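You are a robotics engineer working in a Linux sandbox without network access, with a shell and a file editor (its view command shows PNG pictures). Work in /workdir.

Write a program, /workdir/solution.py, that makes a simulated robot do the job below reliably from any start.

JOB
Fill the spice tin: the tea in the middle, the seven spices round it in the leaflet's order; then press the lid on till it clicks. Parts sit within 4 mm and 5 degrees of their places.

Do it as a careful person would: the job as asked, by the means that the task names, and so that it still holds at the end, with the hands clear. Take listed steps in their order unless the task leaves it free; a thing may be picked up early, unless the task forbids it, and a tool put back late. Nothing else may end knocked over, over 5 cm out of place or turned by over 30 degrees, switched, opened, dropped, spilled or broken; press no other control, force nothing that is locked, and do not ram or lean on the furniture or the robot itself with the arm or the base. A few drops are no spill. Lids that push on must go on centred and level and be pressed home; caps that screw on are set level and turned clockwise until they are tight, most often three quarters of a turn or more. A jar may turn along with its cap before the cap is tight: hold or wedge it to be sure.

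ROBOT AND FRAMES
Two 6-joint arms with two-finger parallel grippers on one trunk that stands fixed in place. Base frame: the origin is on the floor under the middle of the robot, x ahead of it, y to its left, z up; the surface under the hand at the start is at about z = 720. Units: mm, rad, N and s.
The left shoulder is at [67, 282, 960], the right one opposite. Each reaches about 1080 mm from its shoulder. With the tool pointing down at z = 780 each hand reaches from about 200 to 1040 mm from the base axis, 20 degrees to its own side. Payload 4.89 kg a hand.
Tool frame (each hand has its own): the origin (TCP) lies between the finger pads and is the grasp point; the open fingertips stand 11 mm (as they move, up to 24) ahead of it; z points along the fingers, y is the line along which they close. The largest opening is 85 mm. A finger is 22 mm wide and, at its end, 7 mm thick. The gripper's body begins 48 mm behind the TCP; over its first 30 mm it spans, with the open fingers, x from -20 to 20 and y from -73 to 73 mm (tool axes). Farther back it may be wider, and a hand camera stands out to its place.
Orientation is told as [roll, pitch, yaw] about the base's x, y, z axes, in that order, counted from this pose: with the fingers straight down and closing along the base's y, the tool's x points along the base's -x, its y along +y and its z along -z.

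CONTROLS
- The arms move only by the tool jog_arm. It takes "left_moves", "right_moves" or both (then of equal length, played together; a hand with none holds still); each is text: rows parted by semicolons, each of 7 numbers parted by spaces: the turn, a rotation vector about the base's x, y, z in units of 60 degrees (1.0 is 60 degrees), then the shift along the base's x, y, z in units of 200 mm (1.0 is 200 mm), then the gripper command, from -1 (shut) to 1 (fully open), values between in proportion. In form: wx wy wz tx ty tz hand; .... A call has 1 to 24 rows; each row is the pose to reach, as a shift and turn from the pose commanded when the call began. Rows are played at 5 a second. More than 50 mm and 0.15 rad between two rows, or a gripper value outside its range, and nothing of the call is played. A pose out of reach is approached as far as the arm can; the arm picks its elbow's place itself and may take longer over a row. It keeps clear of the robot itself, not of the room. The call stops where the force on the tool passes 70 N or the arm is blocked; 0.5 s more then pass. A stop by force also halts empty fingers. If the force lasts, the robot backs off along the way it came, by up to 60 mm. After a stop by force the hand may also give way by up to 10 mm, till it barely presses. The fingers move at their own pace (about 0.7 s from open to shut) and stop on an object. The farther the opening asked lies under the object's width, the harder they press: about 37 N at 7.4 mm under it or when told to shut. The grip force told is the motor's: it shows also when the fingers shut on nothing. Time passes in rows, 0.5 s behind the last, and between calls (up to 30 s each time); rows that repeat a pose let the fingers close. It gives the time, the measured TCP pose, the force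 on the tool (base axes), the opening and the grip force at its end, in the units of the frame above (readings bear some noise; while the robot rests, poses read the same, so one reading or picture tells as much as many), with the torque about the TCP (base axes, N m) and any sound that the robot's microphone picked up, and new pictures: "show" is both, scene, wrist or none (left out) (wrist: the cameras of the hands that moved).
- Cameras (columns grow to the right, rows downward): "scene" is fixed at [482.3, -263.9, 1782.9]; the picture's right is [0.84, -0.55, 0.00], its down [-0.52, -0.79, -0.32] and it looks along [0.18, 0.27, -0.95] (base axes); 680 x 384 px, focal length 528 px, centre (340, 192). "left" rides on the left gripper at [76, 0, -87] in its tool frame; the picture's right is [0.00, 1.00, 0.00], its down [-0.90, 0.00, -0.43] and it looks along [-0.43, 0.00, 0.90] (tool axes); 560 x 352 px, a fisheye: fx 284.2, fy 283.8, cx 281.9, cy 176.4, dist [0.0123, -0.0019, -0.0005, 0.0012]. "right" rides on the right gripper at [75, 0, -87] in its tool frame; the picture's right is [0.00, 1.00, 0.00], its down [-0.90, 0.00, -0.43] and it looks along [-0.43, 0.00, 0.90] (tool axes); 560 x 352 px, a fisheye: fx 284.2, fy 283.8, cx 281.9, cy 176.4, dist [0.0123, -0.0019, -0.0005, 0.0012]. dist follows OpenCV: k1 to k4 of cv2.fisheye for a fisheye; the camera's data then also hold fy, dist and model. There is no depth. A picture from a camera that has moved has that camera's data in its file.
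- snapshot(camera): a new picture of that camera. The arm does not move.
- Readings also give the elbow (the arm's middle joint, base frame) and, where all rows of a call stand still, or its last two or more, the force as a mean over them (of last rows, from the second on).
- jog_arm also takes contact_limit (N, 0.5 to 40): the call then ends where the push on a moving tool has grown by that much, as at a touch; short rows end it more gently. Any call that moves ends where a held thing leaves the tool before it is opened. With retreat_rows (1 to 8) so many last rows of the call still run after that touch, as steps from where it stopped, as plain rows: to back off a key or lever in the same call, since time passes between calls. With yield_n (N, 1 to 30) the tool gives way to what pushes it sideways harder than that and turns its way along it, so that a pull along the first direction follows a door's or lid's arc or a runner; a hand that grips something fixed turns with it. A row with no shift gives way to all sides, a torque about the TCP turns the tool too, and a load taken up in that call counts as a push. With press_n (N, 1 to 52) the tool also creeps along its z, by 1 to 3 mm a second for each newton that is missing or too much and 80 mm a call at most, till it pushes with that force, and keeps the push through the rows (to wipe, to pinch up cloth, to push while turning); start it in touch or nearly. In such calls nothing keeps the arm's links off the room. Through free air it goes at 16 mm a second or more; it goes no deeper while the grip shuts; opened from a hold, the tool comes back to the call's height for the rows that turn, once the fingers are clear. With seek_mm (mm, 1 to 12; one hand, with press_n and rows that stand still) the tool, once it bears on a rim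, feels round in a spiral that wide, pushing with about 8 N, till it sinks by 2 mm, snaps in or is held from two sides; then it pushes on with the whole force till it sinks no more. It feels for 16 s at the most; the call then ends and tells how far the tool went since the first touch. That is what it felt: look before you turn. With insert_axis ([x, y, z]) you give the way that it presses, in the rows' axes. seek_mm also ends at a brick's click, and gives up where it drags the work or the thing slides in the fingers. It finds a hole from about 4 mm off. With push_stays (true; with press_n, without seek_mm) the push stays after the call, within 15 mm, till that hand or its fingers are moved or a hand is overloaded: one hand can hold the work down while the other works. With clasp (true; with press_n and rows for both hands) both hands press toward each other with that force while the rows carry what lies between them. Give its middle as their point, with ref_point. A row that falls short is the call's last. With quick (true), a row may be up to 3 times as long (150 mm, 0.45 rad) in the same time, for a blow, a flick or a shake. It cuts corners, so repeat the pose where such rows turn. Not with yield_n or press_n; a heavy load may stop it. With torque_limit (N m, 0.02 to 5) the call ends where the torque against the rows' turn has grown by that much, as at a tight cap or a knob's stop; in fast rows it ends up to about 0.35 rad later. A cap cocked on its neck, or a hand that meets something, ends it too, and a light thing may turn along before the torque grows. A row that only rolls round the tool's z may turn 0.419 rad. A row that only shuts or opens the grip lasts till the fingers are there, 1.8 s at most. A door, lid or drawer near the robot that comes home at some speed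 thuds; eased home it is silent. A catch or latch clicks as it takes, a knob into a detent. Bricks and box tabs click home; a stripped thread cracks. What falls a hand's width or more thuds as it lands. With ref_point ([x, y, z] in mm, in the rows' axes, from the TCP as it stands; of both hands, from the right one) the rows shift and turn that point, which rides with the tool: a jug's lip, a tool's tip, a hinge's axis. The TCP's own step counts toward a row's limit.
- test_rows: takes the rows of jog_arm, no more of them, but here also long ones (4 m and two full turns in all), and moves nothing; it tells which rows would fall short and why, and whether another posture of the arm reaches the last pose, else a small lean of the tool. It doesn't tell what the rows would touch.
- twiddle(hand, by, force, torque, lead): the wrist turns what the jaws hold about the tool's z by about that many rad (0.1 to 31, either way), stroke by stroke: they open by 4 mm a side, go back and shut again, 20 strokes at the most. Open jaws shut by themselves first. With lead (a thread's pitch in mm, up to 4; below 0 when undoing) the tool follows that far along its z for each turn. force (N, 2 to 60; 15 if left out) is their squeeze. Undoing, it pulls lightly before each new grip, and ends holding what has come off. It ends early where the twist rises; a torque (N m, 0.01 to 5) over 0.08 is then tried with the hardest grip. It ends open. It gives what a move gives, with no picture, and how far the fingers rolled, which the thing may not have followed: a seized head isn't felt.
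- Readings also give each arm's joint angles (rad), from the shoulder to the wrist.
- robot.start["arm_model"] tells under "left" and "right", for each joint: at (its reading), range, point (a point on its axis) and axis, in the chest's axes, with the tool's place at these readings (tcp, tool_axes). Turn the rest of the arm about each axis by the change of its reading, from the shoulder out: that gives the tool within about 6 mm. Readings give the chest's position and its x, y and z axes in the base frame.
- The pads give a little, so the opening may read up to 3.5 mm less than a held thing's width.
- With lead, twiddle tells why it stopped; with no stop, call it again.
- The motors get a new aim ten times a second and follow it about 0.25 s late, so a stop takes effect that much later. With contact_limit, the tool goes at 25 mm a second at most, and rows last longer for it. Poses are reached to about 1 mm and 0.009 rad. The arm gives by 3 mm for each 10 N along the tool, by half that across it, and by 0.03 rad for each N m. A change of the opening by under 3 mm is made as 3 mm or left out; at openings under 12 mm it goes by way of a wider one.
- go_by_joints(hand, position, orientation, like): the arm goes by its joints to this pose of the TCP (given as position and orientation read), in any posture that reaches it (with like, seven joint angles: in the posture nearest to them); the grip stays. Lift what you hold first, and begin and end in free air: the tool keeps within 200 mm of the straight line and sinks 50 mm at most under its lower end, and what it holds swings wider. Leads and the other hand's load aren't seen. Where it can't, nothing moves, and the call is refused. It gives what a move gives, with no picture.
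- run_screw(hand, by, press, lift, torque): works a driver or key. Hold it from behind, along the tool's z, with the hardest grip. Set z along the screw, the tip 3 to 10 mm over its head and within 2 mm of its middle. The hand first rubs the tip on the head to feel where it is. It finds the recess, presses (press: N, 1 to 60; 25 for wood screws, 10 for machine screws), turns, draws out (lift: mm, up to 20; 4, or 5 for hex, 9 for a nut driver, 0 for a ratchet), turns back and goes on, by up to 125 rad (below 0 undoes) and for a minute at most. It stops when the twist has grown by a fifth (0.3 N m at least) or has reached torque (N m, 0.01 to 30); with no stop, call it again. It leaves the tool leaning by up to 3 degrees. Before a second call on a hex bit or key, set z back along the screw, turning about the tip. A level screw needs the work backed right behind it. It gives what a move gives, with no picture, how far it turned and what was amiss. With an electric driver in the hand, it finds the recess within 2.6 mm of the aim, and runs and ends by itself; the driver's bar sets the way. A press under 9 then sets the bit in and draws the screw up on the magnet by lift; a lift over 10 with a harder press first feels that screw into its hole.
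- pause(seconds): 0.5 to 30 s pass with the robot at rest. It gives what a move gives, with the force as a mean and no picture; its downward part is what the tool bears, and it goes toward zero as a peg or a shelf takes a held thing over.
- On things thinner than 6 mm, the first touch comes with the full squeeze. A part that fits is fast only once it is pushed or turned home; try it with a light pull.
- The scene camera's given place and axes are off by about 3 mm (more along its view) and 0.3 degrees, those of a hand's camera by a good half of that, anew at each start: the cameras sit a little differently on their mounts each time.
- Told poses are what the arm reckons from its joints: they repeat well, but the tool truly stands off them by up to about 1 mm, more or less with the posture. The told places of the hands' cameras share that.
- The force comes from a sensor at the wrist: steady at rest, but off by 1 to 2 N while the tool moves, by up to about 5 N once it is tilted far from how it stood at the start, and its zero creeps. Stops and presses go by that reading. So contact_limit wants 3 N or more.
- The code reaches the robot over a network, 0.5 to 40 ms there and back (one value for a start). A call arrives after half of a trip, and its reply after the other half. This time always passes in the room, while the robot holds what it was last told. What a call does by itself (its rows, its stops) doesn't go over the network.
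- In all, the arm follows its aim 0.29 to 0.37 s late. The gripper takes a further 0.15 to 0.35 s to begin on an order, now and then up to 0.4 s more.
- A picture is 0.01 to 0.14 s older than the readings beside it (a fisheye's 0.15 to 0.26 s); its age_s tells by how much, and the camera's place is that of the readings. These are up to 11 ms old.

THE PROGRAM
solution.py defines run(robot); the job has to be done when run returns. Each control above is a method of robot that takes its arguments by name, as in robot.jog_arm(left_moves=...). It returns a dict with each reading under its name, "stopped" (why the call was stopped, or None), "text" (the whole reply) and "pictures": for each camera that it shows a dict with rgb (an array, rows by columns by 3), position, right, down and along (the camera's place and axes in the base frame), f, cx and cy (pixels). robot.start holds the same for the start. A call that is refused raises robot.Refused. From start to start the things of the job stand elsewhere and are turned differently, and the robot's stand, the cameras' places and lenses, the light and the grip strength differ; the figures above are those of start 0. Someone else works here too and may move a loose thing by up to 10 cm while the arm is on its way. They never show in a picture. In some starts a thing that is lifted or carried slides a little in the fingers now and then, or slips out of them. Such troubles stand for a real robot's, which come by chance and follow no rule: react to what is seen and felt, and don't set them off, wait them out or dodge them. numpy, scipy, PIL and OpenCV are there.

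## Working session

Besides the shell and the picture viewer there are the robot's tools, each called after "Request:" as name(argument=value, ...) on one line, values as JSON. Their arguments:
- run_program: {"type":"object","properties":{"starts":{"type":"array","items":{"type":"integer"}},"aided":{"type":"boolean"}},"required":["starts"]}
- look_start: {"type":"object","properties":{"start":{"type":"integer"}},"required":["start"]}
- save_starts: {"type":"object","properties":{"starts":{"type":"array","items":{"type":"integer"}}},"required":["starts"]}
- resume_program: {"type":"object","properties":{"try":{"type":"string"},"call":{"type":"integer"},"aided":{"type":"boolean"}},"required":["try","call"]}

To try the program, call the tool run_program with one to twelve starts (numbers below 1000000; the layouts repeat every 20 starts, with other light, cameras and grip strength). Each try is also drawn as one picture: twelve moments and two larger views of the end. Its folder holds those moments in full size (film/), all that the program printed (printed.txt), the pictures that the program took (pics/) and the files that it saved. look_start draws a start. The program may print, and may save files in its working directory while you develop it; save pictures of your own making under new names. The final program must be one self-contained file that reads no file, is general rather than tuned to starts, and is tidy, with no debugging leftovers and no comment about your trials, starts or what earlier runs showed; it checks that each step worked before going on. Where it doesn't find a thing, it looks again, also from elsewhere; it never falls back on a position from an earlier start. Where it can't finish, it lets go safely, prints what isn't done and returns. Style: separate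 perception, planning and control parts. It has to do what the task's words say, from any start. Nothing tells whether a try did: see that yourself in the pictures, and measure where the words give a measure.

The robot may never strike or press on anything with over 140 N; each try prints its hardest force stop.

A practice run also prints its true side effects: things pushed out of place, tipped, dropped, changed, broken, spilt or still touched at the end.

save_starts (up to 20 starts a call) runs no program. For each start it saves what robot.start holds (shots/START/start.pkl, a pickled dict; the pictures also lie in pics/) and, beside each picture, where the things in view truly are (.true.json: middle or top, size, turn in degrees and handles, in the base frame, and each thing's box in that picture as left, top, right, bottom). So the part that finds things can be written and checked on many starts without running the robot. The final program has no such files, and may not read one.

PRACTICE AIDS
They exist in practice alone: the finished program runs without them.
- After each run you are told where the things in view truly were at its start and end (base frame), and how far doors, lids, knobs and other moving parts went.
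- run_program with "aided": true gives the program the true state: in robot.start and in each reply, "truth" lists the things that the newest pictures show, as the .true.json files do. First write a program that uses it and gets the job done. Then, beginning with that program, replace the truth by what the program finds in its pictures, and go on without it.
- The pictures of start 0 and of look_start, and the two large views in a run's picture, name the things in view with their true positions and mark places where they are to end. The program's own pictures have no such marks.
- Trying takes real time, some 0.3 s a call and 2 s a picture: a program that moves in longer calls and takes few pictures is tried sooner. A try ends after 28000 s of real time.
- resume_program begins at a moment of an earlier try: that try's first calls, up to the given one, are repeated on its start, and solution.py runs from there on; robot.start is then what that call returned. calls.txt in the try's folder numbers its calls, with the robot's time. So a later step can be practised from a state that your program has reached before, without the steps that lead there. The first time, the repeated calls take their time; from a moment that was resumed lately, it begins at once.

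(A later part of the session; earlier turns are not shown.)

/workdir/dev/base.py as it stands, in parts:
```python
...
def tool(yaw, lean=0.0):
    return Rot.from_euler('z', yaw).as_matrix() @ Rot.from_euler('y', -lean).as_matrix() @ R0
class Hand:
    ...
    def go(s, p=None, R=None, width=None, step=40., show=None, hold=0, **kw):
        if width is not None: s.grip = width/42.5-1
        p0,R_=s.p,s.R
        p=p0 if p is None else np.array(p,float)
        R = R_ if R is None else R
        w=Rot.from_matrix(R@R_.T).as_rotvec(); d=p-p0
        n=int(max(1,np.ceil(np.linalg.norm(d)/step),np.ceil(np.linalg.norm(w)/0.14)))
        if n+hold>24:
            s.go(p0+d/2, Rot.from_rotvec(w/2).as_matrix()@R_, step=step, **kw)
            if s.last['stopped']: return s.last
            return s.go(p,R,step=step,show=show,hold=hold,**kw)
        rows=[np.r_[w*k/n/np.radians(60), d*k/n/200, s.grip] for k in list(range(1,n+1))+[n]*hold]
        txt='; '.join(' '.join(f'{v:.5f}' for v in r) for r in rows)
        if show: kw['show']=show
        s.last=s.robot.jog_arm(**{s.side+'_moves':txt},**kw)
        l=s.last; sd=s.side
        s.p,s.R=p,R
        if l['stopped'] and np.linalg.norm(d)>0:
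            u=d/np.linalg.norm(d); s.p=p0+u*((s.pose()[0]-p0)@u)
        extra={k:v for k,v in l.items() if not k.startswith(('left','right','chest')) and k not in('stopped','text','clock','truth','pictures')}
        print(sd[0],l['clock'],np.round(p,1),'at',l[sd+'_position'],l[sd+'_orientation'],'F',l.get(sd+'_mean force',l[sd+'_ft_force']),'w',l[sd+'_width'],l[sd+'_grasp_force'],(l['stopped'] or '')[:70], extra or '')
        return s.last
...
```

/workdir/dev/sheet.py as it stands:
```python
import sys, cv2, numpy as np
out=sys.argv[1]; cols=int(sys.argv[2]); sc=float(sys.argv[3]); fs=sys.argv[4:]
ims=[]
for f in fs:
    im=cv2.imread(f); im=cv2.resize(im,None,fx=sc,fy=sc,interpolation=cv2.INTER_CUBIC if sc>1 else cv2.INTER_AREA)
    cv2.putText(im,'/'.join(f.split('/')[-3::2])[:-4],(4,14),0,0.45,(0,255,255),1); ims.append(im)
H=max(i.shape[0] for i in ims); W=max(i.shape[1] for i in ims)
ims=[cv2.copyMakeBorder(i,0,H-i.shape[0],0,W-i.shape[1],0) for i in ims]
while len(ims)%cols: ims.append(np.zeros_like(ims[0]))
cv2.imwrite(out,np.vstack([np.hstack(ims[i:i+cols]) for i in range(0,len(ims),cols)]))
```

Request:
run_program(starts=[0], aided=true)

```text
start 0: the program ran to its end; ended at 188 s after 104 calls; force stops 0; side effects: none; picture: runs/005_start0/film.png
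truly, at the start (base frame, mm): spice tin middle [728.0, 16.0, 743.0], turned 137.0 degrees; turmeric pot middle [493.0, 192.0, 745.0], turned -46.0 degrees; cardamom pot middle [587.0, 94.0, 745.0], turned 4.0 degrees; saffron pot middle [506.0, 63.0, 745.0], turned 54.0 degrees; ginger pot middle [412.0, 161.0, 745.0], turned 104.0 degrees; pepper pot middle [459.0, 112.0, 745.0], turned 154.0 degrees; rose petal pot middle [446.0, 241.0, 745.0], turned -156.0 degrees; cinnamon pot middle [540.0, 143.0, 745.0], turned -106.0 degrees; tea leaf pot middle [787.0, -212.0, 745.0], turned -48.0 degrees; window lid middle [899.0, -300.0, 744.0], turned -38.0 degrees; mug middle [588.0, 351.0, 844.0], turned -69.0 degrees; mug middle [642.0, 395.0, 844.0], turned -83.0 degrees; paper napkin middle [514.0, 441.0, 812.0], its own corners [[417.0, 441.0, 837.0], [512.0, 343.0, 834.0], [618.0, 449.0, 808.0], [521.0, 545.0, 808.0]], 100% lying open; paper napkin middle [513.0, 442.0, 810.0], its own corners [[417.0, 441.0, 835.0], [511.0, 343.0, 832.0], [617.0, 450.0, 807.0], [521.0, 546.0, 807.0]], 98% lying open; paper napkin middle [514.0, 441.0, 809.0], its own corners [[417.0, 440.0, 833.0], [511.0, 343.0, 831.0], [618.0, 449.0, 806.0], [521.0, 545.0, 806.0]], 100% lying open; paper napkin middle [513.0, 442.0, 808.0], its own corners [[416.0, 440.0, 832.0], [511.0, 343.0, 829.0], [617.0, 450.0, 805.0], [520.0, 546.0, 805.0]], 97% lying open
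truly, at the end (base frame, mm): spice tin middle [729.0, 17.0, 743.0], turned 137.0 degrees; turmeric pot middle [689.0, -23.0, 743.0], turned -47.0 degrees; cardamom pot middle [736.0, -41.0, 743.0], turned 53.0 degrees; saffron pot middle [776.0, -13.0, 743.0], turned -23.0 degrees; ginger pot middle [782.0, 35.0, 743.0], turned 81.0 degrees; pepper pot middle [748.0, 70.0, 743.0], turned 180.0 degrees; rose petal pot middle [699.0, 64.0, 743.0], turned -80.0 degrees; cinnamon pot middle [673.0, 23.0, 743.0], turned -159.0 degrees; tea leaf pot middle [729.0, 16.0, 743.0], turned -48.0 degrees; window lid middle [729.0, 17.0, 775.0], turned -38.0 degrees; spice tin leaflet middle [912.0, 164.0, 853.0], turned -49.0 degrees; spice tray middle [488.0, 140.0, 729.0], turned -46.0 degrees; lid tray middle [866.0, -274.0, 729.0], turned -38.0 degrees; mixture packet middle [610.0, 568.0, 828.0], turned -137.0 degrees; paper napkin middle [514.0, 441.0, 812.0], its own corners [[417.0, 441.0, 837.0], [512.0, 343.0, 834.0], [618.0, 449.0, 808.0], [521.0, 545.0, 808.0]], 100% lying open; paper napkin middle [513.0, 442.0, 810.0], its own corners [[417.0, 441.0, 835.0], [511.0, 343.0, 832.0], [617.0, 450.0, 807.0], [521.0, 546.0, 807.0]], 98% lying open
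 at [728.6, 16.4, 850.1] [-0.002, 0.002, 0.782] F [-0.07, 0.01, -0.97] w 27.6 36.8  
r 162.9 [728.6  16.2 815. ] at [728.7, 16.7, 815.1] [-0.002, 0.002, 0.782] F [-0.2, -0.2, 0.1] w 27.6 36.6  
r 165.3 [728.6  16.2 790. ] at [728.6, 16.3, 801.6] [-0.002, 0.0, 0.782] F [0.2, 0.2, 1.1] w 27.6 36.7 stopped in row 9 (right hand): the force on the tool changed by as muc {'stopped in row 9 (right hand)': "the force on the tool changed by as much as was asked; the commanded pose now lies on the row's line, as far along as the tool got"}
r 166.6 [728.6  16.2 800.1] at [728.6, 16.3, 801.5] [-0.002, 0.002, 0.782] F [-0.01, -0.36, 2.9] w 27.6 37.1  
[]
r 167.8 [728.6  16.2 798.6] at [728.7, 16.3, 801.5] [-0.002, 0.0, 0.782] F [-0.62, -0.71, 6.58] w 27.6 36.5  
[]
r 169.1 [728.6  16.2 797.1] at [728.8, 16.5, 801.4] [-0.002, 0.0, 0.782] F [-1.12, -1.0, 8.75] w 27.6 37.0  
[]
r 170.3 [728.6  16.2 795.6] at [728.9, 16.6, 801.4] [-0.002, 0.0, 0.782] F [-1.83, -1.32, 10.71] w 27.6 36.7  
[]
r 171.6 [728.6  16.2 794.1] at [729.0, 16.7, 801.3] [-0.002, 0.0, 0.782] F [-2.87, -1.92, 14.44] w 27.6 36.8  
[]
r 172.8 [728.6  16.2 792.6] at [729.0, 16.6, 801.3] [-0.002, 0.0, 0.782] F [-1.57, -0.17, 16.19] w 27.6 36.5  
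[]
r 174.1 [728.6  16.2 791.1] at [728.6, 16.7, 800.2] [-0.002, 0.0, 0.782] F [-4.5, -2.5, 18.34] w 27.6 37.0  {'heard': 'snap'}
['heard: snap']
r 175.3 [728.6  16.2 789.6] at [728.7, 16.7, 800.2] [-0.002, 0.0, 0.782] F [-4.36, -2.65, 19.69] w 27.6 36.4  
[]
r 176.6 [728.6  16.2 788.1] at [728.8, 16.8, 800.2] [-0.002, 0.0, 0.782] F [-5.44, -3.14, 23.34] w 27.6 36.5  
[]
r 177.8 [728.6  16.2 786.6] at [728.9, 16.8, 800.2] [-0.004, -0.002, 0.78] F [-6.1, -3.41, 25.36] w 27.6 36.6  
[]
r 179.1 [728.6  16.2 785.1] at [729.0, 16.8, 799.8] [-0.003, -0.005, 0.779] F [-5.16, -1.7, 27.96] w 27.6 36.2  
[]
r 180.3 [728.6  16.2 783.6] at [729.3, 17.0, 798.8] [-0.003, -0.005, 0.779] F [-5.36, -1.67, 28.8] w 27.6 37.1  
[]
r 181.6 [728.6  16.2 782.1] at [729.3, 16.9, 797.2] [-0.003, -0.005, 0.779] F [-5.85, -2.12, 29.01] w 27.6 36.8  
[]
r 182.8 [728.6  16.2 780.6] at [729.7, 17.3, 795.9] [-0.003, -0.005, 0.779] F [-5.98, -2.35, 28.85] w 27.6 37.0  
[]
r 184.0 [728.6  16.2 788.6] at [729.7, 17.3, 795.9] [-0.004, -0.007, 0.78] F [-0.34, 2.07, 13.38] w 27.6 36.8  
r 186.7 [728.6  16.2 788.6] at [729.7, 17.3, 796.0] [-0.004, -0.007, 0.78] F [-0.24, -0.49, 0.33] w 50.5 0.1  
r 188.0 [728.6  16.2 860. ] at [728.8, 16.4, 859.8] [-0.002, -0.005, 0.789] F [0.3, -0.1, -0.8] w 85.2 0.0
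```

```bash
cd /workdir; cut -c1-150 runs/005_start0/printed.txt | sed -n '3,32p;74,92p'; ls runs/005_start0/pics | grep png | tr '\n' ' '
```

```text
r 5.8 [ 787.6 -211.8  763.6] at [787.6, -211.3, 763.6] [0.002, -0.002, 0.782] F [-0.3, 0.4, 0.0] w 76.3 0.0  
r 8.0 [ 787.6 -211.8  763.6] at [787.7, -211.3, 764.0] [0.002, -0.002, 0.782] F [-0.19, -0.12, 0.27] w 58.0 37.3  
r 10.1 [ 787.6 -211.8  850. ] at [787.4, -211.4, 849.9] [0.002, -0.002, 0.782] F [-0.19, -0.13, -0.96] w 58.0 36.3  
r 12.7 [728.6  16.2 850. ] at [728.5, 16.2, 850.0] [0.002, -0.003, 0.782] F [-0.28, 0.47, -0.84] w 58.0 36.1  
r 14.2 [728.6  16.2 770. ] at [728.7, 15.9, 769.7] [0.002, -0.003, 0.782] F [-0.1, 0.4, -1.0] w 58.0 36.1  
r 16.0 [728.6  16.2 755. ] at [728.4, 16.0, 762.2] [0.002, -0.003, 0.782] F [-0.3, 0.3, 0.5] w 58.0 37.0 stopped in row 7 (right hand): the force on t
r 17.9 [728.6  16.2 762.2] at [728.4, 16.0, 762.2] [0.002, -0.003, 0.782] F [-0.07, -0.26, 0.01] w 70.7 0.0  
r 19.3 [728.6  16.2 850. ] at [728.8, 16.0, 850.2] [0.002, -0.003, 0.782] F [0.0, -0.2, -0.7] w 70.7 0.0  
--- turmeric
r 21.6 [493.6 192.2 850. ] at [493.7, 192.2, 849.6] [0.0, -0.003, 0.782] F [-0.7, 0.5, -0.2] w 65.7 0.0  
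r 22.8 [493.6 192.2 776.5] at [493.5, 192.2, 776.2] [0.002, -0.002, 0.782] F [0.3, -0.1, 0.1] w 65.7 0.0  
r 25.3 [493.6 192.2 776.5] at [493.5, 192.3, 776.5] [0.002, -0.003, 0.782] F [0.0, -0.21, 0.56] w 46.8 36.8  
r 27.1 [493.6 192.2 850. ] at [493.3, 192.3, 849.8] [0.002, -0.003, 0.782] F [-0.22, -0.58, -0.61] w 46.8 36.8  
r 30.2 [688.6 -23.8 850. ] at [688.4, -23.7, 850.1] [0.002, -0.003, 0.782] F [0.19, -0.32, -0.17] w 46.8 36.5  
r 31.2 [688.6 -23.8 826. ] at [688.4, -23.9, 825.5] [0.002, -0.003, 0.782] F [0.2, 0.2, -0.2] w 46.8 36.6  
r 33.9 [688.6 -23.8 784.5] at [688.4, -23.6, 784.5] [0.002, -0.003, 0.782] F [-0.2, -0.3, -0.6] w 46.8 36.8  
r 35.5 [688.6 -23.8 784.5] at [688.4, -23.6, 784.5] [0.002, -0.003, 0.782] F [0.05, -0.23, -0.2] w 53.6 0.0  
r 36.6 [688.6 -23.8 850. ] at [688.2, -23.6, 850.1] [0.002, -0.003, 0.782] F [0.6, -0.3, -0.3] w 53.6 0.0  
r 37.8 [728.6  16.2 860. ] at [728.2, 15.7, 859.5] [0.002, -0.002, 0.782] F [-0.3, -0.7, -0.2] w 85.2 0.1  
--- cardamom
r 39.5 [587.6  94.2 850. ] at [587.9, 94.1, 849.6] [0.0, -0.003, 0.782] F [0.1, -0.6, 0.1] w 65.1 0.0  
r 40.7 [587.6  94.2 776.5] at [587.2, 94.5, 776.2] [0.002, -0.003, 0.782] F [0.6, -1.2, 0.4] w 65.1 0.1  
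r 42.6 [587.6  94.2 776.5] at [587.4, 94.5, 776.5] [0.002, -0.003, 0.782] F [0.31, -0.92, 0.54] w 46.8 36.2  
r 44.4 [587.6  94.2 850. ] at [587.2, 94.5, 849.8] [0.002, -0.003, 0.782] F [0.09, -0.41, -0.26] w 46.8 35.9  
r 46.9 [734.9 -39.9 850. ] at [735.4, -40.1, 850.0] [-0.004, -0.002, 1.684] F [0.35, -0.56, -0.21] w 46.8 36.5  
r 47.9 [734.9 -39.9 826. ] at [735.0, -39.7, 825.6] [-0.004, -0.002, 1.684] F [0.0, 0.2, -0.4] w 46.8 36.3  
r 50.6 [734.9 -39.9 784.5] at [734.5, -40.1, 784.3] [-0.002, -0.002, 1.684] F [0.3, 0.1, -0.7] w 46.8 36.5  
r 52.2 [734.9 -39.9 784.5] at [734.5, -40.2, 784.4] [-0.002, -0.002, 1.684] F [0.15, 0.25, -0.19] w 53.6 0.0  
r 53.2 [734.9 -39.9 850. ] at [735.2, -39.6, 849.9] [-0.004, -0.002, 1.684] F [0.0, -0.3, -0.5] w 53.6 0.1  
r 55.5 [728.6  16.2 860. ] at [728.1, 16.7, 860.0] [-0.005, 0.0, 0.787] F [0.0, -0.8, 0.0] w 85.2 0.0  
r 129.2 [698.5  64.  784.5] at [698.5, 63.9, 784.0] [0.0, 0.003, 2.129] F [0.1, -0.34, -0.02] w 53.6 0.1  
r 130.2 [698.5  64.  850. ] at [698.5, 64.4, 849.9] [0.0, 0.003, 2.129] F [0.4, -0.3, -0.3] w 53.6 0.0  
r 133.1 [728.6  16.2 860. ] at [728.4, 16.3, 859.9] [0.0, 0.0, 0.782] F [0.0, -0.8, 0.5] w 85.2 0.1  
--- cinnamon
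r 134.9 [540.6 143.2 850. ] at [540.7, 143.3, 849.9] [-0.002, 0.0, 0.782] F [0.4, -0.9, 0.2] w 65.1 0.1  
r 136.2 [540.6 143.2 776.5] at [540.5, 142.7, 776.5] [0.0, 0.0, 0.782] F [0.4, 0.1, 0.7] w 65.1 0.0  
r 137.8 [540.6 143.2 776.5] at [540.6, 142.7, 776.8] [0.0, 0.0, 0.782] F [0.25, -0.13, 0.75] w 46.5 36.3  
r 139.7 [540.6 143.2 850. ] at [541.1, 143.1, 849.6] [0.0, 0.0, 0.782] F [-0.32, -0.42, -0.6] w 46.5 36.5  
r 142.1 [672.5  22.5 850. ] at [672.9, 22.6, 849.6] [0.002, 0.002, -0.114] F [0.26, -0.36, -0.32] w 46.5 36.3  
r 143.2 [672.5  22.5 826. ] at [672.8, 22.6, 826.3] [0.002, 0.0, -0.114] F [-0.2, 0.0, -0.3] w 46.5 36.6  
r 145.8 [672.5  22.5 784.5] at [672.3, 22.9, 784.5] [0.002, 0.002, -0.114] F [0.1, 0.0, 0.5] w 46.5 36.5  
r 147.5 [672.5  22.5 784.5] at [672.4, 22.9, 784.6] [0.002, 0.002, -0.114] F [0.29, -0.19, 0.47] w 53.3 0.1  
r 148.5 [672.5  22.5 850. ] at [671.9, 22.1, 848.9] [0.002, 0.002, -0.114] F [-0.3, -0.1, -0.3] w 53.3 0.1  
r 150.8 [728.6  16.2 860. ] at [728.4, 15.9, 859.4] [0.004, 0.003, 0.782] F [-0.1, 0.3, -0.6] w 85.2 0.0  
lid
r 153.3 [ 899.6 -299.8  850. ] at [899.9, -300.4, 849.5] [0.002, 0.001, 0.782] F [0.1, -0.3, 0.2] w 50.5 0.1  
r 154.6 [ 899.6 -299.8  770. ] at [899.7, -299.9, 769.8] [-0.002, 0.002, 0.782] F [0.3, -0.3, 0.3] w 50.5 0.0  
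r 156.6 [ 899.6 -299.8  770. ] at [899.7, -299.8, 769.9] [-0.002, 0.002, 0.782] F [0.18, -0.1, 0.53] w 27.6 36.9  
r 158.4 [ 899.6 -299.8  850. ] at [899.3, -300.0, 850.2] [-0.002, 0.002, 0.782] F [-0.26, -0.3, -0.87] w 27.6 36.7  
000_left.png 000_right.png 000_scene.png 007_right.png 013_right.png 019_right.png 022_right.png 026_right.png 032_right.png 035_right.png 039_right.png 045_right.png 048_right.png 052_right.png 059_right.png 061_right.png 065_right.png 071_right.png 074_right.png 078_right.png 084_right.png 086_right.png 090_right.png 096_right.png 099_right.png 102_right.png 107_right.png 108_right.png 110_right.png 128_right.png 130_right.png 130_scene.png 
```

```bash
cd /workdir; P=runs/005_start0/pics; python3 dev/sheet.py dev/a.png 3 0.95 $P/{007,013,019,045,048,052,096,099,102,108,110,130}_right.png
```

```text
(no output)
```

View /workdir/dev/a.png

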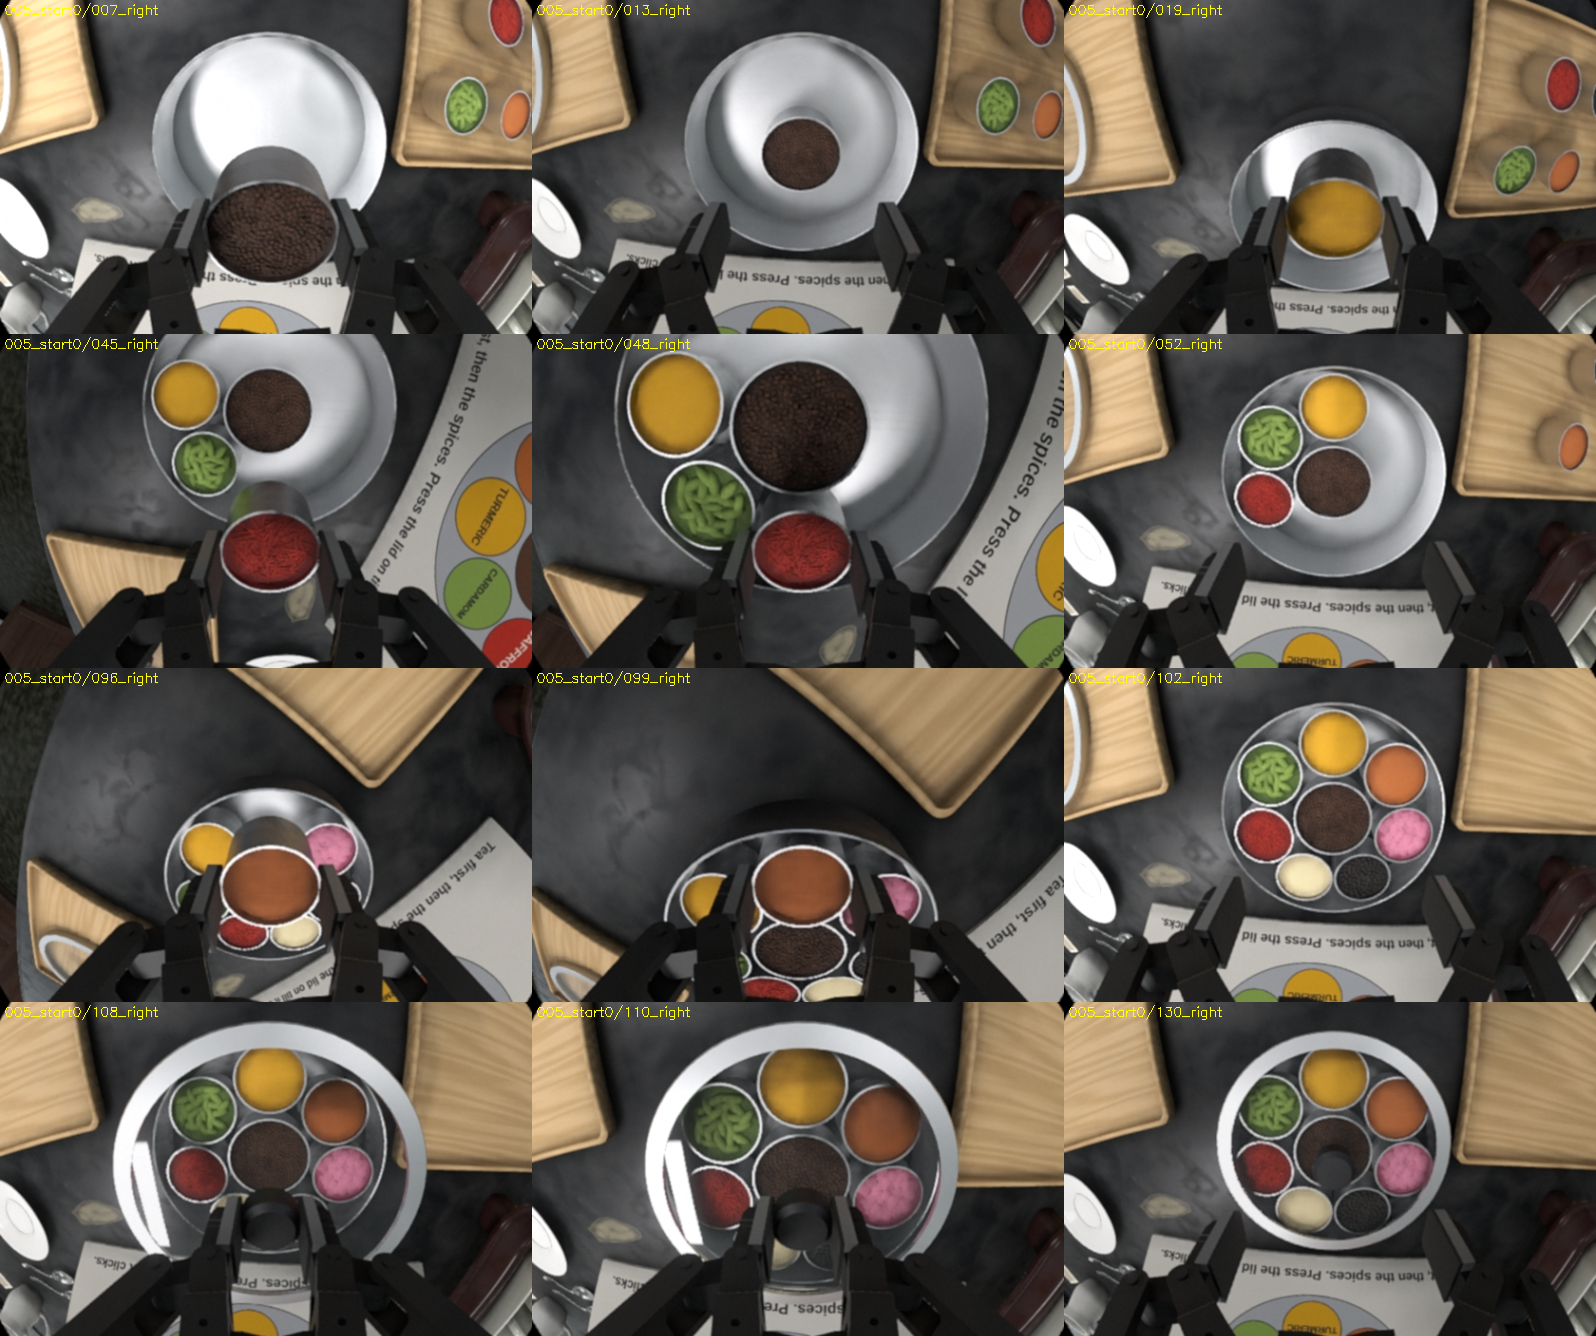

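View /workdir/runs/005_start0/film.png

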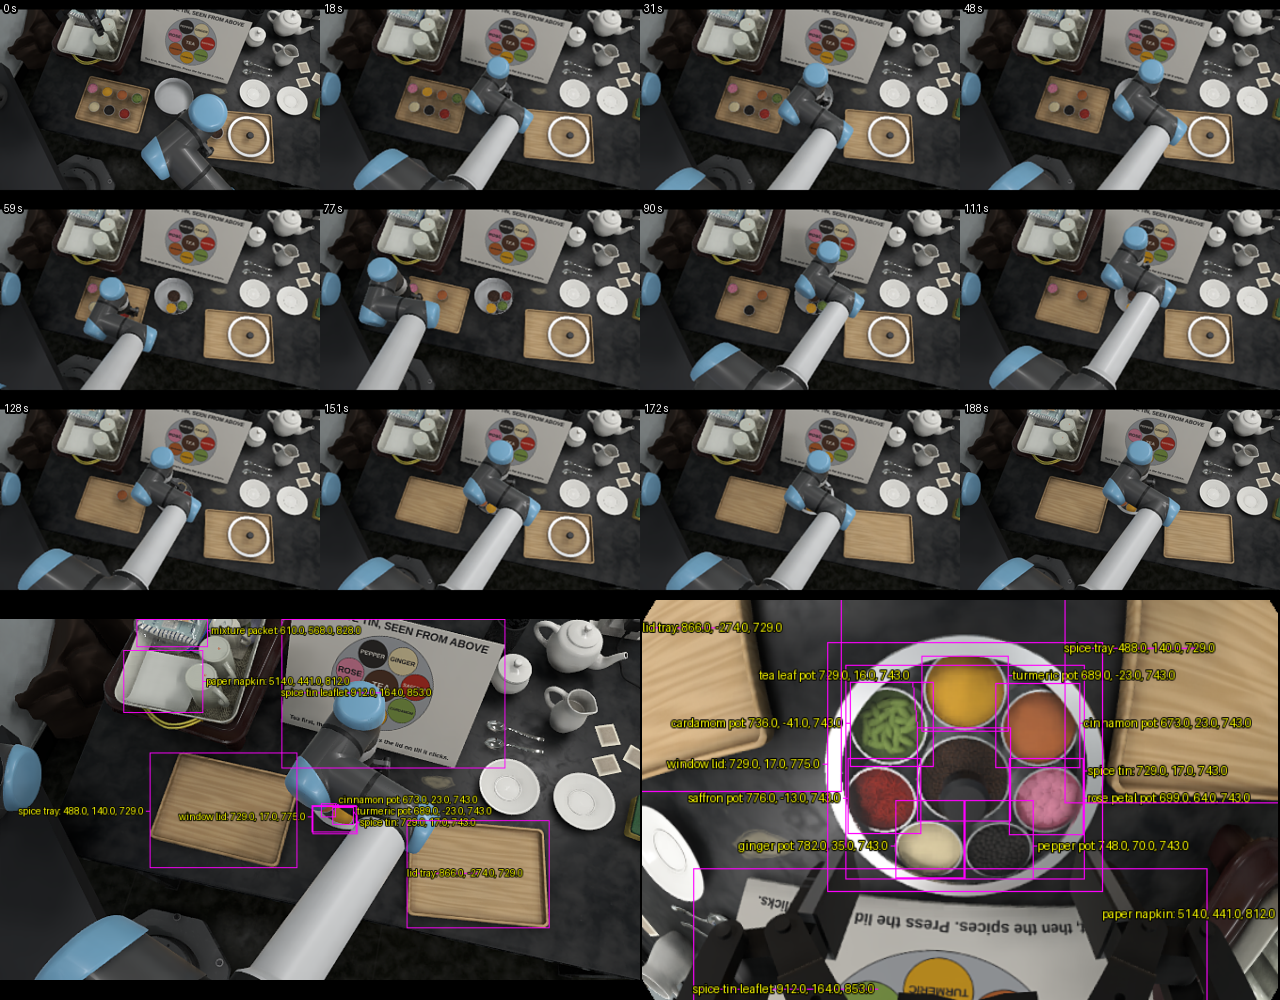

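Request:
save_starts(starts=[20,21,22,23,24,25,26,27,28,29,30,31,32,33,34,35,36,37,38,39])

```text
shots/20: start.pkl, pics/000_scene.true.json, pics/000_right.true.json, pics/000_left.true.json
shots/21: start.pkl, pics/000_scene.true.json, pics/000_right.true.json, pics/000_left.true.json
shots/22: start.pkl, pics/000_scene.true.json, pics/000_right.true.json, pics/000_left.true.json
shots/23: start.pkl, pics/000_scene.true.json, pics/000_right.true.json, pics/000_left.true.json
shots/24: start.pkl, pics/000_scene.true.json, pics/000_right.true.json, pics/000_left.true.json
shots/25: start.pkl, pics/000_scene.true.json, pics/000_right.true.json, pics/000_left.true.json
shots/26: start.pkl, pics/000_scene.true.json, pics/000_right.true.json, pics/000_left.true.json
shots/27: start.pkl, pics/000_scene.true.json, pics/000_right.true.json, pics/000_left.true.json
shots/28: start.pkl, pics/000_scene.true.json, pics/000_right.true.json, pics/000_left.true.json
shots/29: start.pkl, pics/000_scene.true.json, pics/000_right.true.json, pics/000_left.true.json
shots/30: start.pkl, pics/000_scene.true.json, pics/000_right.true.json, pics/000_left.true.json
shots/31: start.pkl, pics/000_scene.true.json, pics/000_right.true.json, pics/000_left.true.json
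shots/32: start.pkl, pics/000_scene.true.json, pics/000_right.true.json, pics/000_left.true.json
shots/33: start.pkl, pics/000_scene.true.json, pics/000_right.true.json, pics/000_left.true.json
shots/34: start.pkl, pics/000_scene.true.json, pics/000_right.true.json, pics/000_left.true.json
shots/35: start.pkl, pics/000_scene.true.json, pics/000_right.true.json, pics/000_left.true.json
shots/36: start.pkl, pics/000_scene.true.json, pics/000_right.true.json, pics/000_left.true.json
shots/37: start.pkl, pics/000_scene.true.json, pics/000_right.true.json, pics/000_left.true.json
shots/38: start.pkl, pics/000_scene.true.json, pics/000_right.true.json, pics/000_left.true.json
shots/39: start.pkl, pics/000_scene.true.json, pics/000_right.true.json, pics/000_left.true.json
```

Request:
save_starts(starts=[40,41,42,43,44,45,46,47,48,49,50,51,52,53,54,55,56,57,58,59])

```text
shots/40: start.pkl, pics/000_scene.true.json, pics/000_right.true.json, pics/000_left.true.json
shots/41: start.pkl, pics/000_scene.true.json, pics/000_right.true.json, pics/000_left.true.json
shots/42: start.pkl, pics/000_scene.true.json, pics/000_right.true.json, pics/000_left.true.json
shots/43: start.pkl, pics/000_scene.true.json, pics/000_right.true.json, pics/000_left.true.json
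shots/44: start.pkl, pics/000_scene.true.json, pics/000_right.true.json, pics/000_left.true.json
shots/45: start.pkl, pics/000_scene.true.json, pics/000_right.true.json, pics/000_left.true.json
shots/46: start.pkl, pics/000_scene.true.json, pics/000_right.true.json, pics/000_left.true.json
shots/47: start.pkl, pics/000_scene.true.json, pics/000_right.true.json, pics/000_left.true.json
shots/48: start.pkl, pics/000_scene.true.json, pics/000_right.true.json, pics/000_left.true.json
shots/49: start.pkl, pics/000_scene.true.json, pics/000_right.true.json, pics/000_left.true.json
shots/50: start.pkl, pics/000_scene.true.json, pics/000_right.true.json, pics/000_left.true.json
shots/51: start.pkl, pics/000_scene.true.json, pics/000_right.true.json, pics/000_left.true.json
shots/52: start.pkl, pics/000_scene.true.json, pics/000_right.true.json, pics/000_left.true.json
shots/53: start.pkl, pics/000_scene.true.json, pics/000_right.true.json, pics/000_left.true.json
shots/54: start.pkl, pics/000_scene.true.json, pics/000_right.true.json, pics/000_left.true.json
shots/55: start.pkl, pics/000_scene.true.json, pics/000_right.true.json, pics/000_left.true.json
shots/56: start.pkl, pics/000_scene.true.json, pics/000_right.true.json, pics/000_left.true.json
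shots/57: start.pkl, pics/000_scene.true.json, pics/000_right.true.json, pics/000_left.true.json
shots/58: start.pkl, pics/000_scene.true.json, pics/000_right.true.json, pics/000_left.true.json
shots/59: start.pkl, pics/000_scene.true.json, pics/000_right.true.json, pics/000_left.true.json
```

```bash
cd /workdir; cat > dev/e4.py <<'E'
def run(robot):
    L,H=Hand(robot,'left'),Hand(robot,'right')
    L.go(np.r_[L.p[:2],1150]); L.go([450,560,1250],tool(0.2))
    H.go(np.r_[H.p[:2],1030])
    for a in (10,35,60):
        a=np.radians(a); u=np.array([np.cos(a),np.sin(a)])
        H.go(np.r_[np.array([60,-420])+720*u,1030],tool(a),hold=2,show='wrist')
    tin=[np.array(x['centre'][:2]) for x in robot.start['truth'] if x['name']=='spice tin'][0]
    u=np.array([1,1])/2**.5; v=np.array([-1,1])/2**.5
    for s in (-1,1):
        H.go(np.r_[tin-20*u+s*70*v,960],tool(np.radians(45-12*s),np.radians(35)),hold=2,show='wrist')
    robot.snapshot(camera='scene')
E
cat dev/base.py dev/e4.py | sed "s/^        print(sd/        if l['stopped']: print(sd/" > solution.py
```

```text
(no output)
```

Request:
run_program(starts=[7,16,26], aided=true)

```text
start 7: the program ran to its end; ended at 18 s after 9 calls; force stops 0; side effects: none; picture: runs/008_start7/film.png
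truly, at the start (base frame, mm): spice tin middle [850.0, -37.0, 743.0], turned -121.0 degrees; turmeric pot middle [653.0, 227.0, 745.0], turned -44.0 degrees; cardamom pot middle [751.0, 133.0, 745.0], turned 6.0 degrees; saffron pot middle [671.0, 99.0, 745.0], turned 56.0 degrees; ginger pot middle [573.0, 193.0, 745.0], turned 106.0 degrees; pepper pot middle [622.0, 146.0, 745.0], turned 156.0 degrees; rose petal pot middle [605.0, 274.0, 745.0], turned -154.0 degrees; cinnamon pot middle [702.0, 180.0, 745.0], turned -104.0 degrees; tea leaf pot middle [999.0, -174.0, 745.0], turned -61.0 degrees; window lid middle [1088.0, -285.0, 744.0], turned -51.0 degrees; mug middle [765.0, 386.0, 844.0], turned -69.0 degrees; paper napkin middle [691.0, 477.0, 812.0], its own corners [[594.0, 476.0, 837.0], [688.0, 378.0, 834.0], [794.0, 484.0, 808.0], [698.0, 580.0, 808.0]], 100% lying open; paper napkin middle [690.0, 477.0, 810.0], its own corners [[594.0, 476.0, 835.0], [688.0, 379.0, 832.0], [794.0, 485.0, 807.0], [697.0, 581.0, 807.0]], 98% lying open; paper napkin middle [691.0, 477.0, 809.0], its own corners [[594.0, 476.0, 833.0], [688.0, 378.0, 831.0], [794.0, 485.0, 806.0], [698.0, 581.0, 806.0]], 100% lying open; paper napkin middle [690.0, 477.0, 808.0], its own corners [[593.0, 476.0, 832.0], [688.0, 378.0, 829.0], [794.0, 485.0, 805.0], [697.0, 581.0, 805.0]], 97% lying open; mug middle [819.0, 430.0, 844.0], turned -83.0 degrees
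truly, at the end (base frame, mm): spice tin middle [850.0, -37.0, 743.0], turned -121.0 degrees; turmeric pot middle [653.0, 227.0, 745.0], turned -44.0 degrees; cardamom pot middle [751.0, 133.0, 745.0], turned 6.0 degrees; saffron pot middle [671.0, 99.0, 745.0], turned 56.0 degrees; ginger pot middle [573.0, 193.0, 745.0], turned 106.0 degrees; pepper pot middle [622.0, 146.0, 745.0], turned 156.0 degrees; rose petal pot middle [605.0, 274.0, 745.0], turned -154.0 degrees; cinnamon pot middle [702.0, 180.0, 745.0], turned -104.0 degrees; tea leaf pot middle [999.0, -174.0, 745.0], turned -61.0 degrees; window lid middle [1088.0, -285.0, 744.0], turned -51.0 degrees; spice tray middle [650.0, 175.0, 729.0], turned -44.0 degrees; spice tin leaflet middle [1082.0, 192.0, 853.0], turned -48.0 degrees; mug middle [765.0, 386.0, 844.0], turned -69.0 degrees; lid tray middle [1062.0, -252.0, 729.0], turned -51.0 degrees

start 16: the program ran to its end; ended at 16 s after 9 calls; force stops 0; side effects: none; picture: runs/008_start16/film.png
truly, at the start (base frame, mm): spice tin middle [651.0, -6.0, 743.0], turned -38.0 degrees; turmeric pot middle [410.0, 183.0, 745.0], turned -42.0 degrees; cardamom pot middle [511.0, 92.0, 745.0], turned 8.0 degrees; saffron pot middle [432.0, 55.0, 745.0], turned 58.0 degrees; ginger pot middle [331.0, 146.0, 745.0], turned 108.0 degrees; pepper pot middle [381.0, 101.0, 745.0], turned 158.0 degrees; rose petal pot middle [359.0, 228.0, 745.0], turned -152.0 degrees; cinnamon pot middle [460.0, 137.0, 745.0], turned -102.0 degrees; tea leaf pot middle [714.0, -180.0, 745.0], turned -54.0 degrees; window lid middle [816.0, -279.0, 744.0], turned -44.0 degrees; mug middle [571.0, 395.0, 844.0], turned -83.0 degrees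; mug middle [517.0, 351.0, 844.0], turned -69.0 degrees; tea cup middle [630.0, 462.0, 836.0], turned -52.0 degrees; tea cup middle [688.0, 510.0, 836.0], turned -47.0 degrees; serving tray middle [566.0, 495.0, 820.0], turned -45.0 degrees; paper napkin middle [443.0, 441.0, 812.0], its own corners [[347.0, 441.0, 837.0], [441.0, 343.0, 834.0], [547.0, 449.0, 808.0], [451.0, 545.0, 808.0]], 100% lying open
truly, at the end (base frame, mm): spice tin middle [651.0, -6.0, 743.0], turned -38.0 degrees; turmeric pot middle [410.0, 183.0, 745.0], turned -42.0 degrees; cardamom pot middle [511.0, 92.0, 745.0], turned 8.0 degrees; saffron pot middle [432.0, 55.0, 745.0], turned 58.0 degrees; ginger pot middle [331.0, 146.0, 745.0], turned 108.0 degrees; pepper pot middle [381.0, 101.0, 745.0], turned 158.0 degrees; rose petal pot middle [359.0, 228.0, 745.0], turned -152.0 degrees; cinnamon pot middle [460.0, 137.0, 745.0], turned -102.0 degrees; tea leaf pot middle [714.0, -180.0, 745.0], turned -54.0 degrees; window lid middle [816.0, -279.0, 744.0], turned -44.0 degrees; spice tin leaflet middle [813.0, 148.0, 853.0], turned -45.0 degrees; spice tray middle [408.0, 130.0, 729.0], turned -42.0 degrees; mug middle [517.0, 351.0, 844.0], turned -69.0 degrees; mug middle [571.0, 395.0, 844.0], turned -83.0 degrees; lid tray middle [786.0, -249.0, 729.0], turned -44.0 degrees; peanut packet middle [594.0, 609.0, 848.0], turned -46.0 degrees

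start 26: the program ran to its end; ended at 17 s after 9 calls; force stops 0; side effects: none; picture: runs/008_start26/film.png
truly, at the start (base frame, mm): spice tin middle [724.0, 38.0, 743.0], turned -142.0 degrees; turmeric pot middle [480.0, 279.0, 745.0], turned -45.0 degrees; cardamom pot middle [576.0, 183.0, 745.0], turned 5.0 degrees; saffron pot middle [496.0, 150.0, 745.0], turned 55.0 degrees; ginger pot middle [399.0, 246.0, 745.0], turned 105.0 degrees; pepper pot middle [448.0, 198.0, 745.0], turned 155.0 degrees; rose petal pot middle [432.0, 327.0, 745.0], turned -155.0 degrees; cinnamon pot middle [528.0, 231.0, 745.0], turned -105.0 degrees; tea leaf pot middle [799.0, -152.0, 745.0], turned -49.0 degrees; window lid middle [909.0, -242.0, 744.0], turned -39.0 degrees; mug middle [588.0, 422.0, 844.0], turned -69.0 degrees; mug middle [642.0, 465.0, 844.0], turned -83.0 degrees; tea cup middle [701.0, 533.0, 836.0], turned -52.0 degrees; paper napkin middle [514.0, 512.0, 812.0], its own corners [[417.0, 511.0, 837.0], [512.0, 414.0, 834.0], [618.0, 520.0, 808.0], [521.0, 616.0, 808.0]], 100% lying open; paper napkin middle [514.0, 512.0, 809.0], its own corners [[417.0, 511.0, 833.0], [511.0, 413.0, 831.0], [618.0, 520.0, 806.0], [521.0, 616.0, 806.0]], 100% lying open; serving tray middle [636.0, 566.0, 820.0], turned -45.0 degrees
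truly, at the end (base frame, mm): spice tin middle [724.0, 38.0, 743.0], turned -142.0 degrees; turmeric pot middle [480.0, 279.0, 745.0], turned -45.0 degrees; cardamom pot middle [576.0, 183.0, 745.0], turned 5.0 degrees; saffron pot middle [496.0, 150.0, 745.0], turned 55.0 degrees; ginger pot middle [399.0, 246.0, 745.0], turned 105.0 degrees; pepper pot middle [448.0, 198.0, 745.0], turned 155.0 degrees; rose petal pot middle [432.0, 327.0, 745.0], turned -155.0 degrees; cinnamon pot middle [528.0, 231.0, 745.0], turned -105.0 degrees; tea leaf pot middle [799.0, -152.0, 745.0], turned -49.0 degrees; window lid middle [909.0, -242.0, 744.0], turned -39.0 degrees; spice tin leaflet middle [884.0, 219.0, 853.0], turned -45.0 degrees; spice tray middle [476.0, 227.0, 729.0], turned -45.0 degrees; mug middle [588.0, 422.0, 844.0], turned -69.0 degrees; mug middle [642.0, 465.0, 844.0], turned -83.0 degrees; lid tray middle [876.0, -216.0, 729.0], turned -39.0 degrees; paper napkin middle [514.0, 512.0, 812.0], its own corners [[417.0, 511.0, 837.0], [512.0, 414.0, 834.0], [618.0, 520.0, 808.0], [521.0, 616.0, 808.0]], 100% lying open
```

```bash
cd /workdir; ls runs; ls runs/008_start7/pics | grep png | tr '\n' ' '; cat runs/008_start*/printed.txt | head; python3 dev/sheet.py dev/a.png 3 0.9 $(ls runs/008_start7/pics/*_right.png | tail -n 5) $(ls runs/008_start16/pics/*_scene.png | tail -n 1) $(ls runs/008_start16/pics/*_right.png | tail -n 5) $(ls runs/008_start26/pics/*_scene.png | tail -n 1)
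```

```text
002_start1
003_start0
004_start0
005_start0
008_start16
008_start26
008_start7
000_left.png 000_right.png 000_scene.png 004_right.png 006_right.png 007_right.png 009_right.png 010_right.png 012_scene.png 
```

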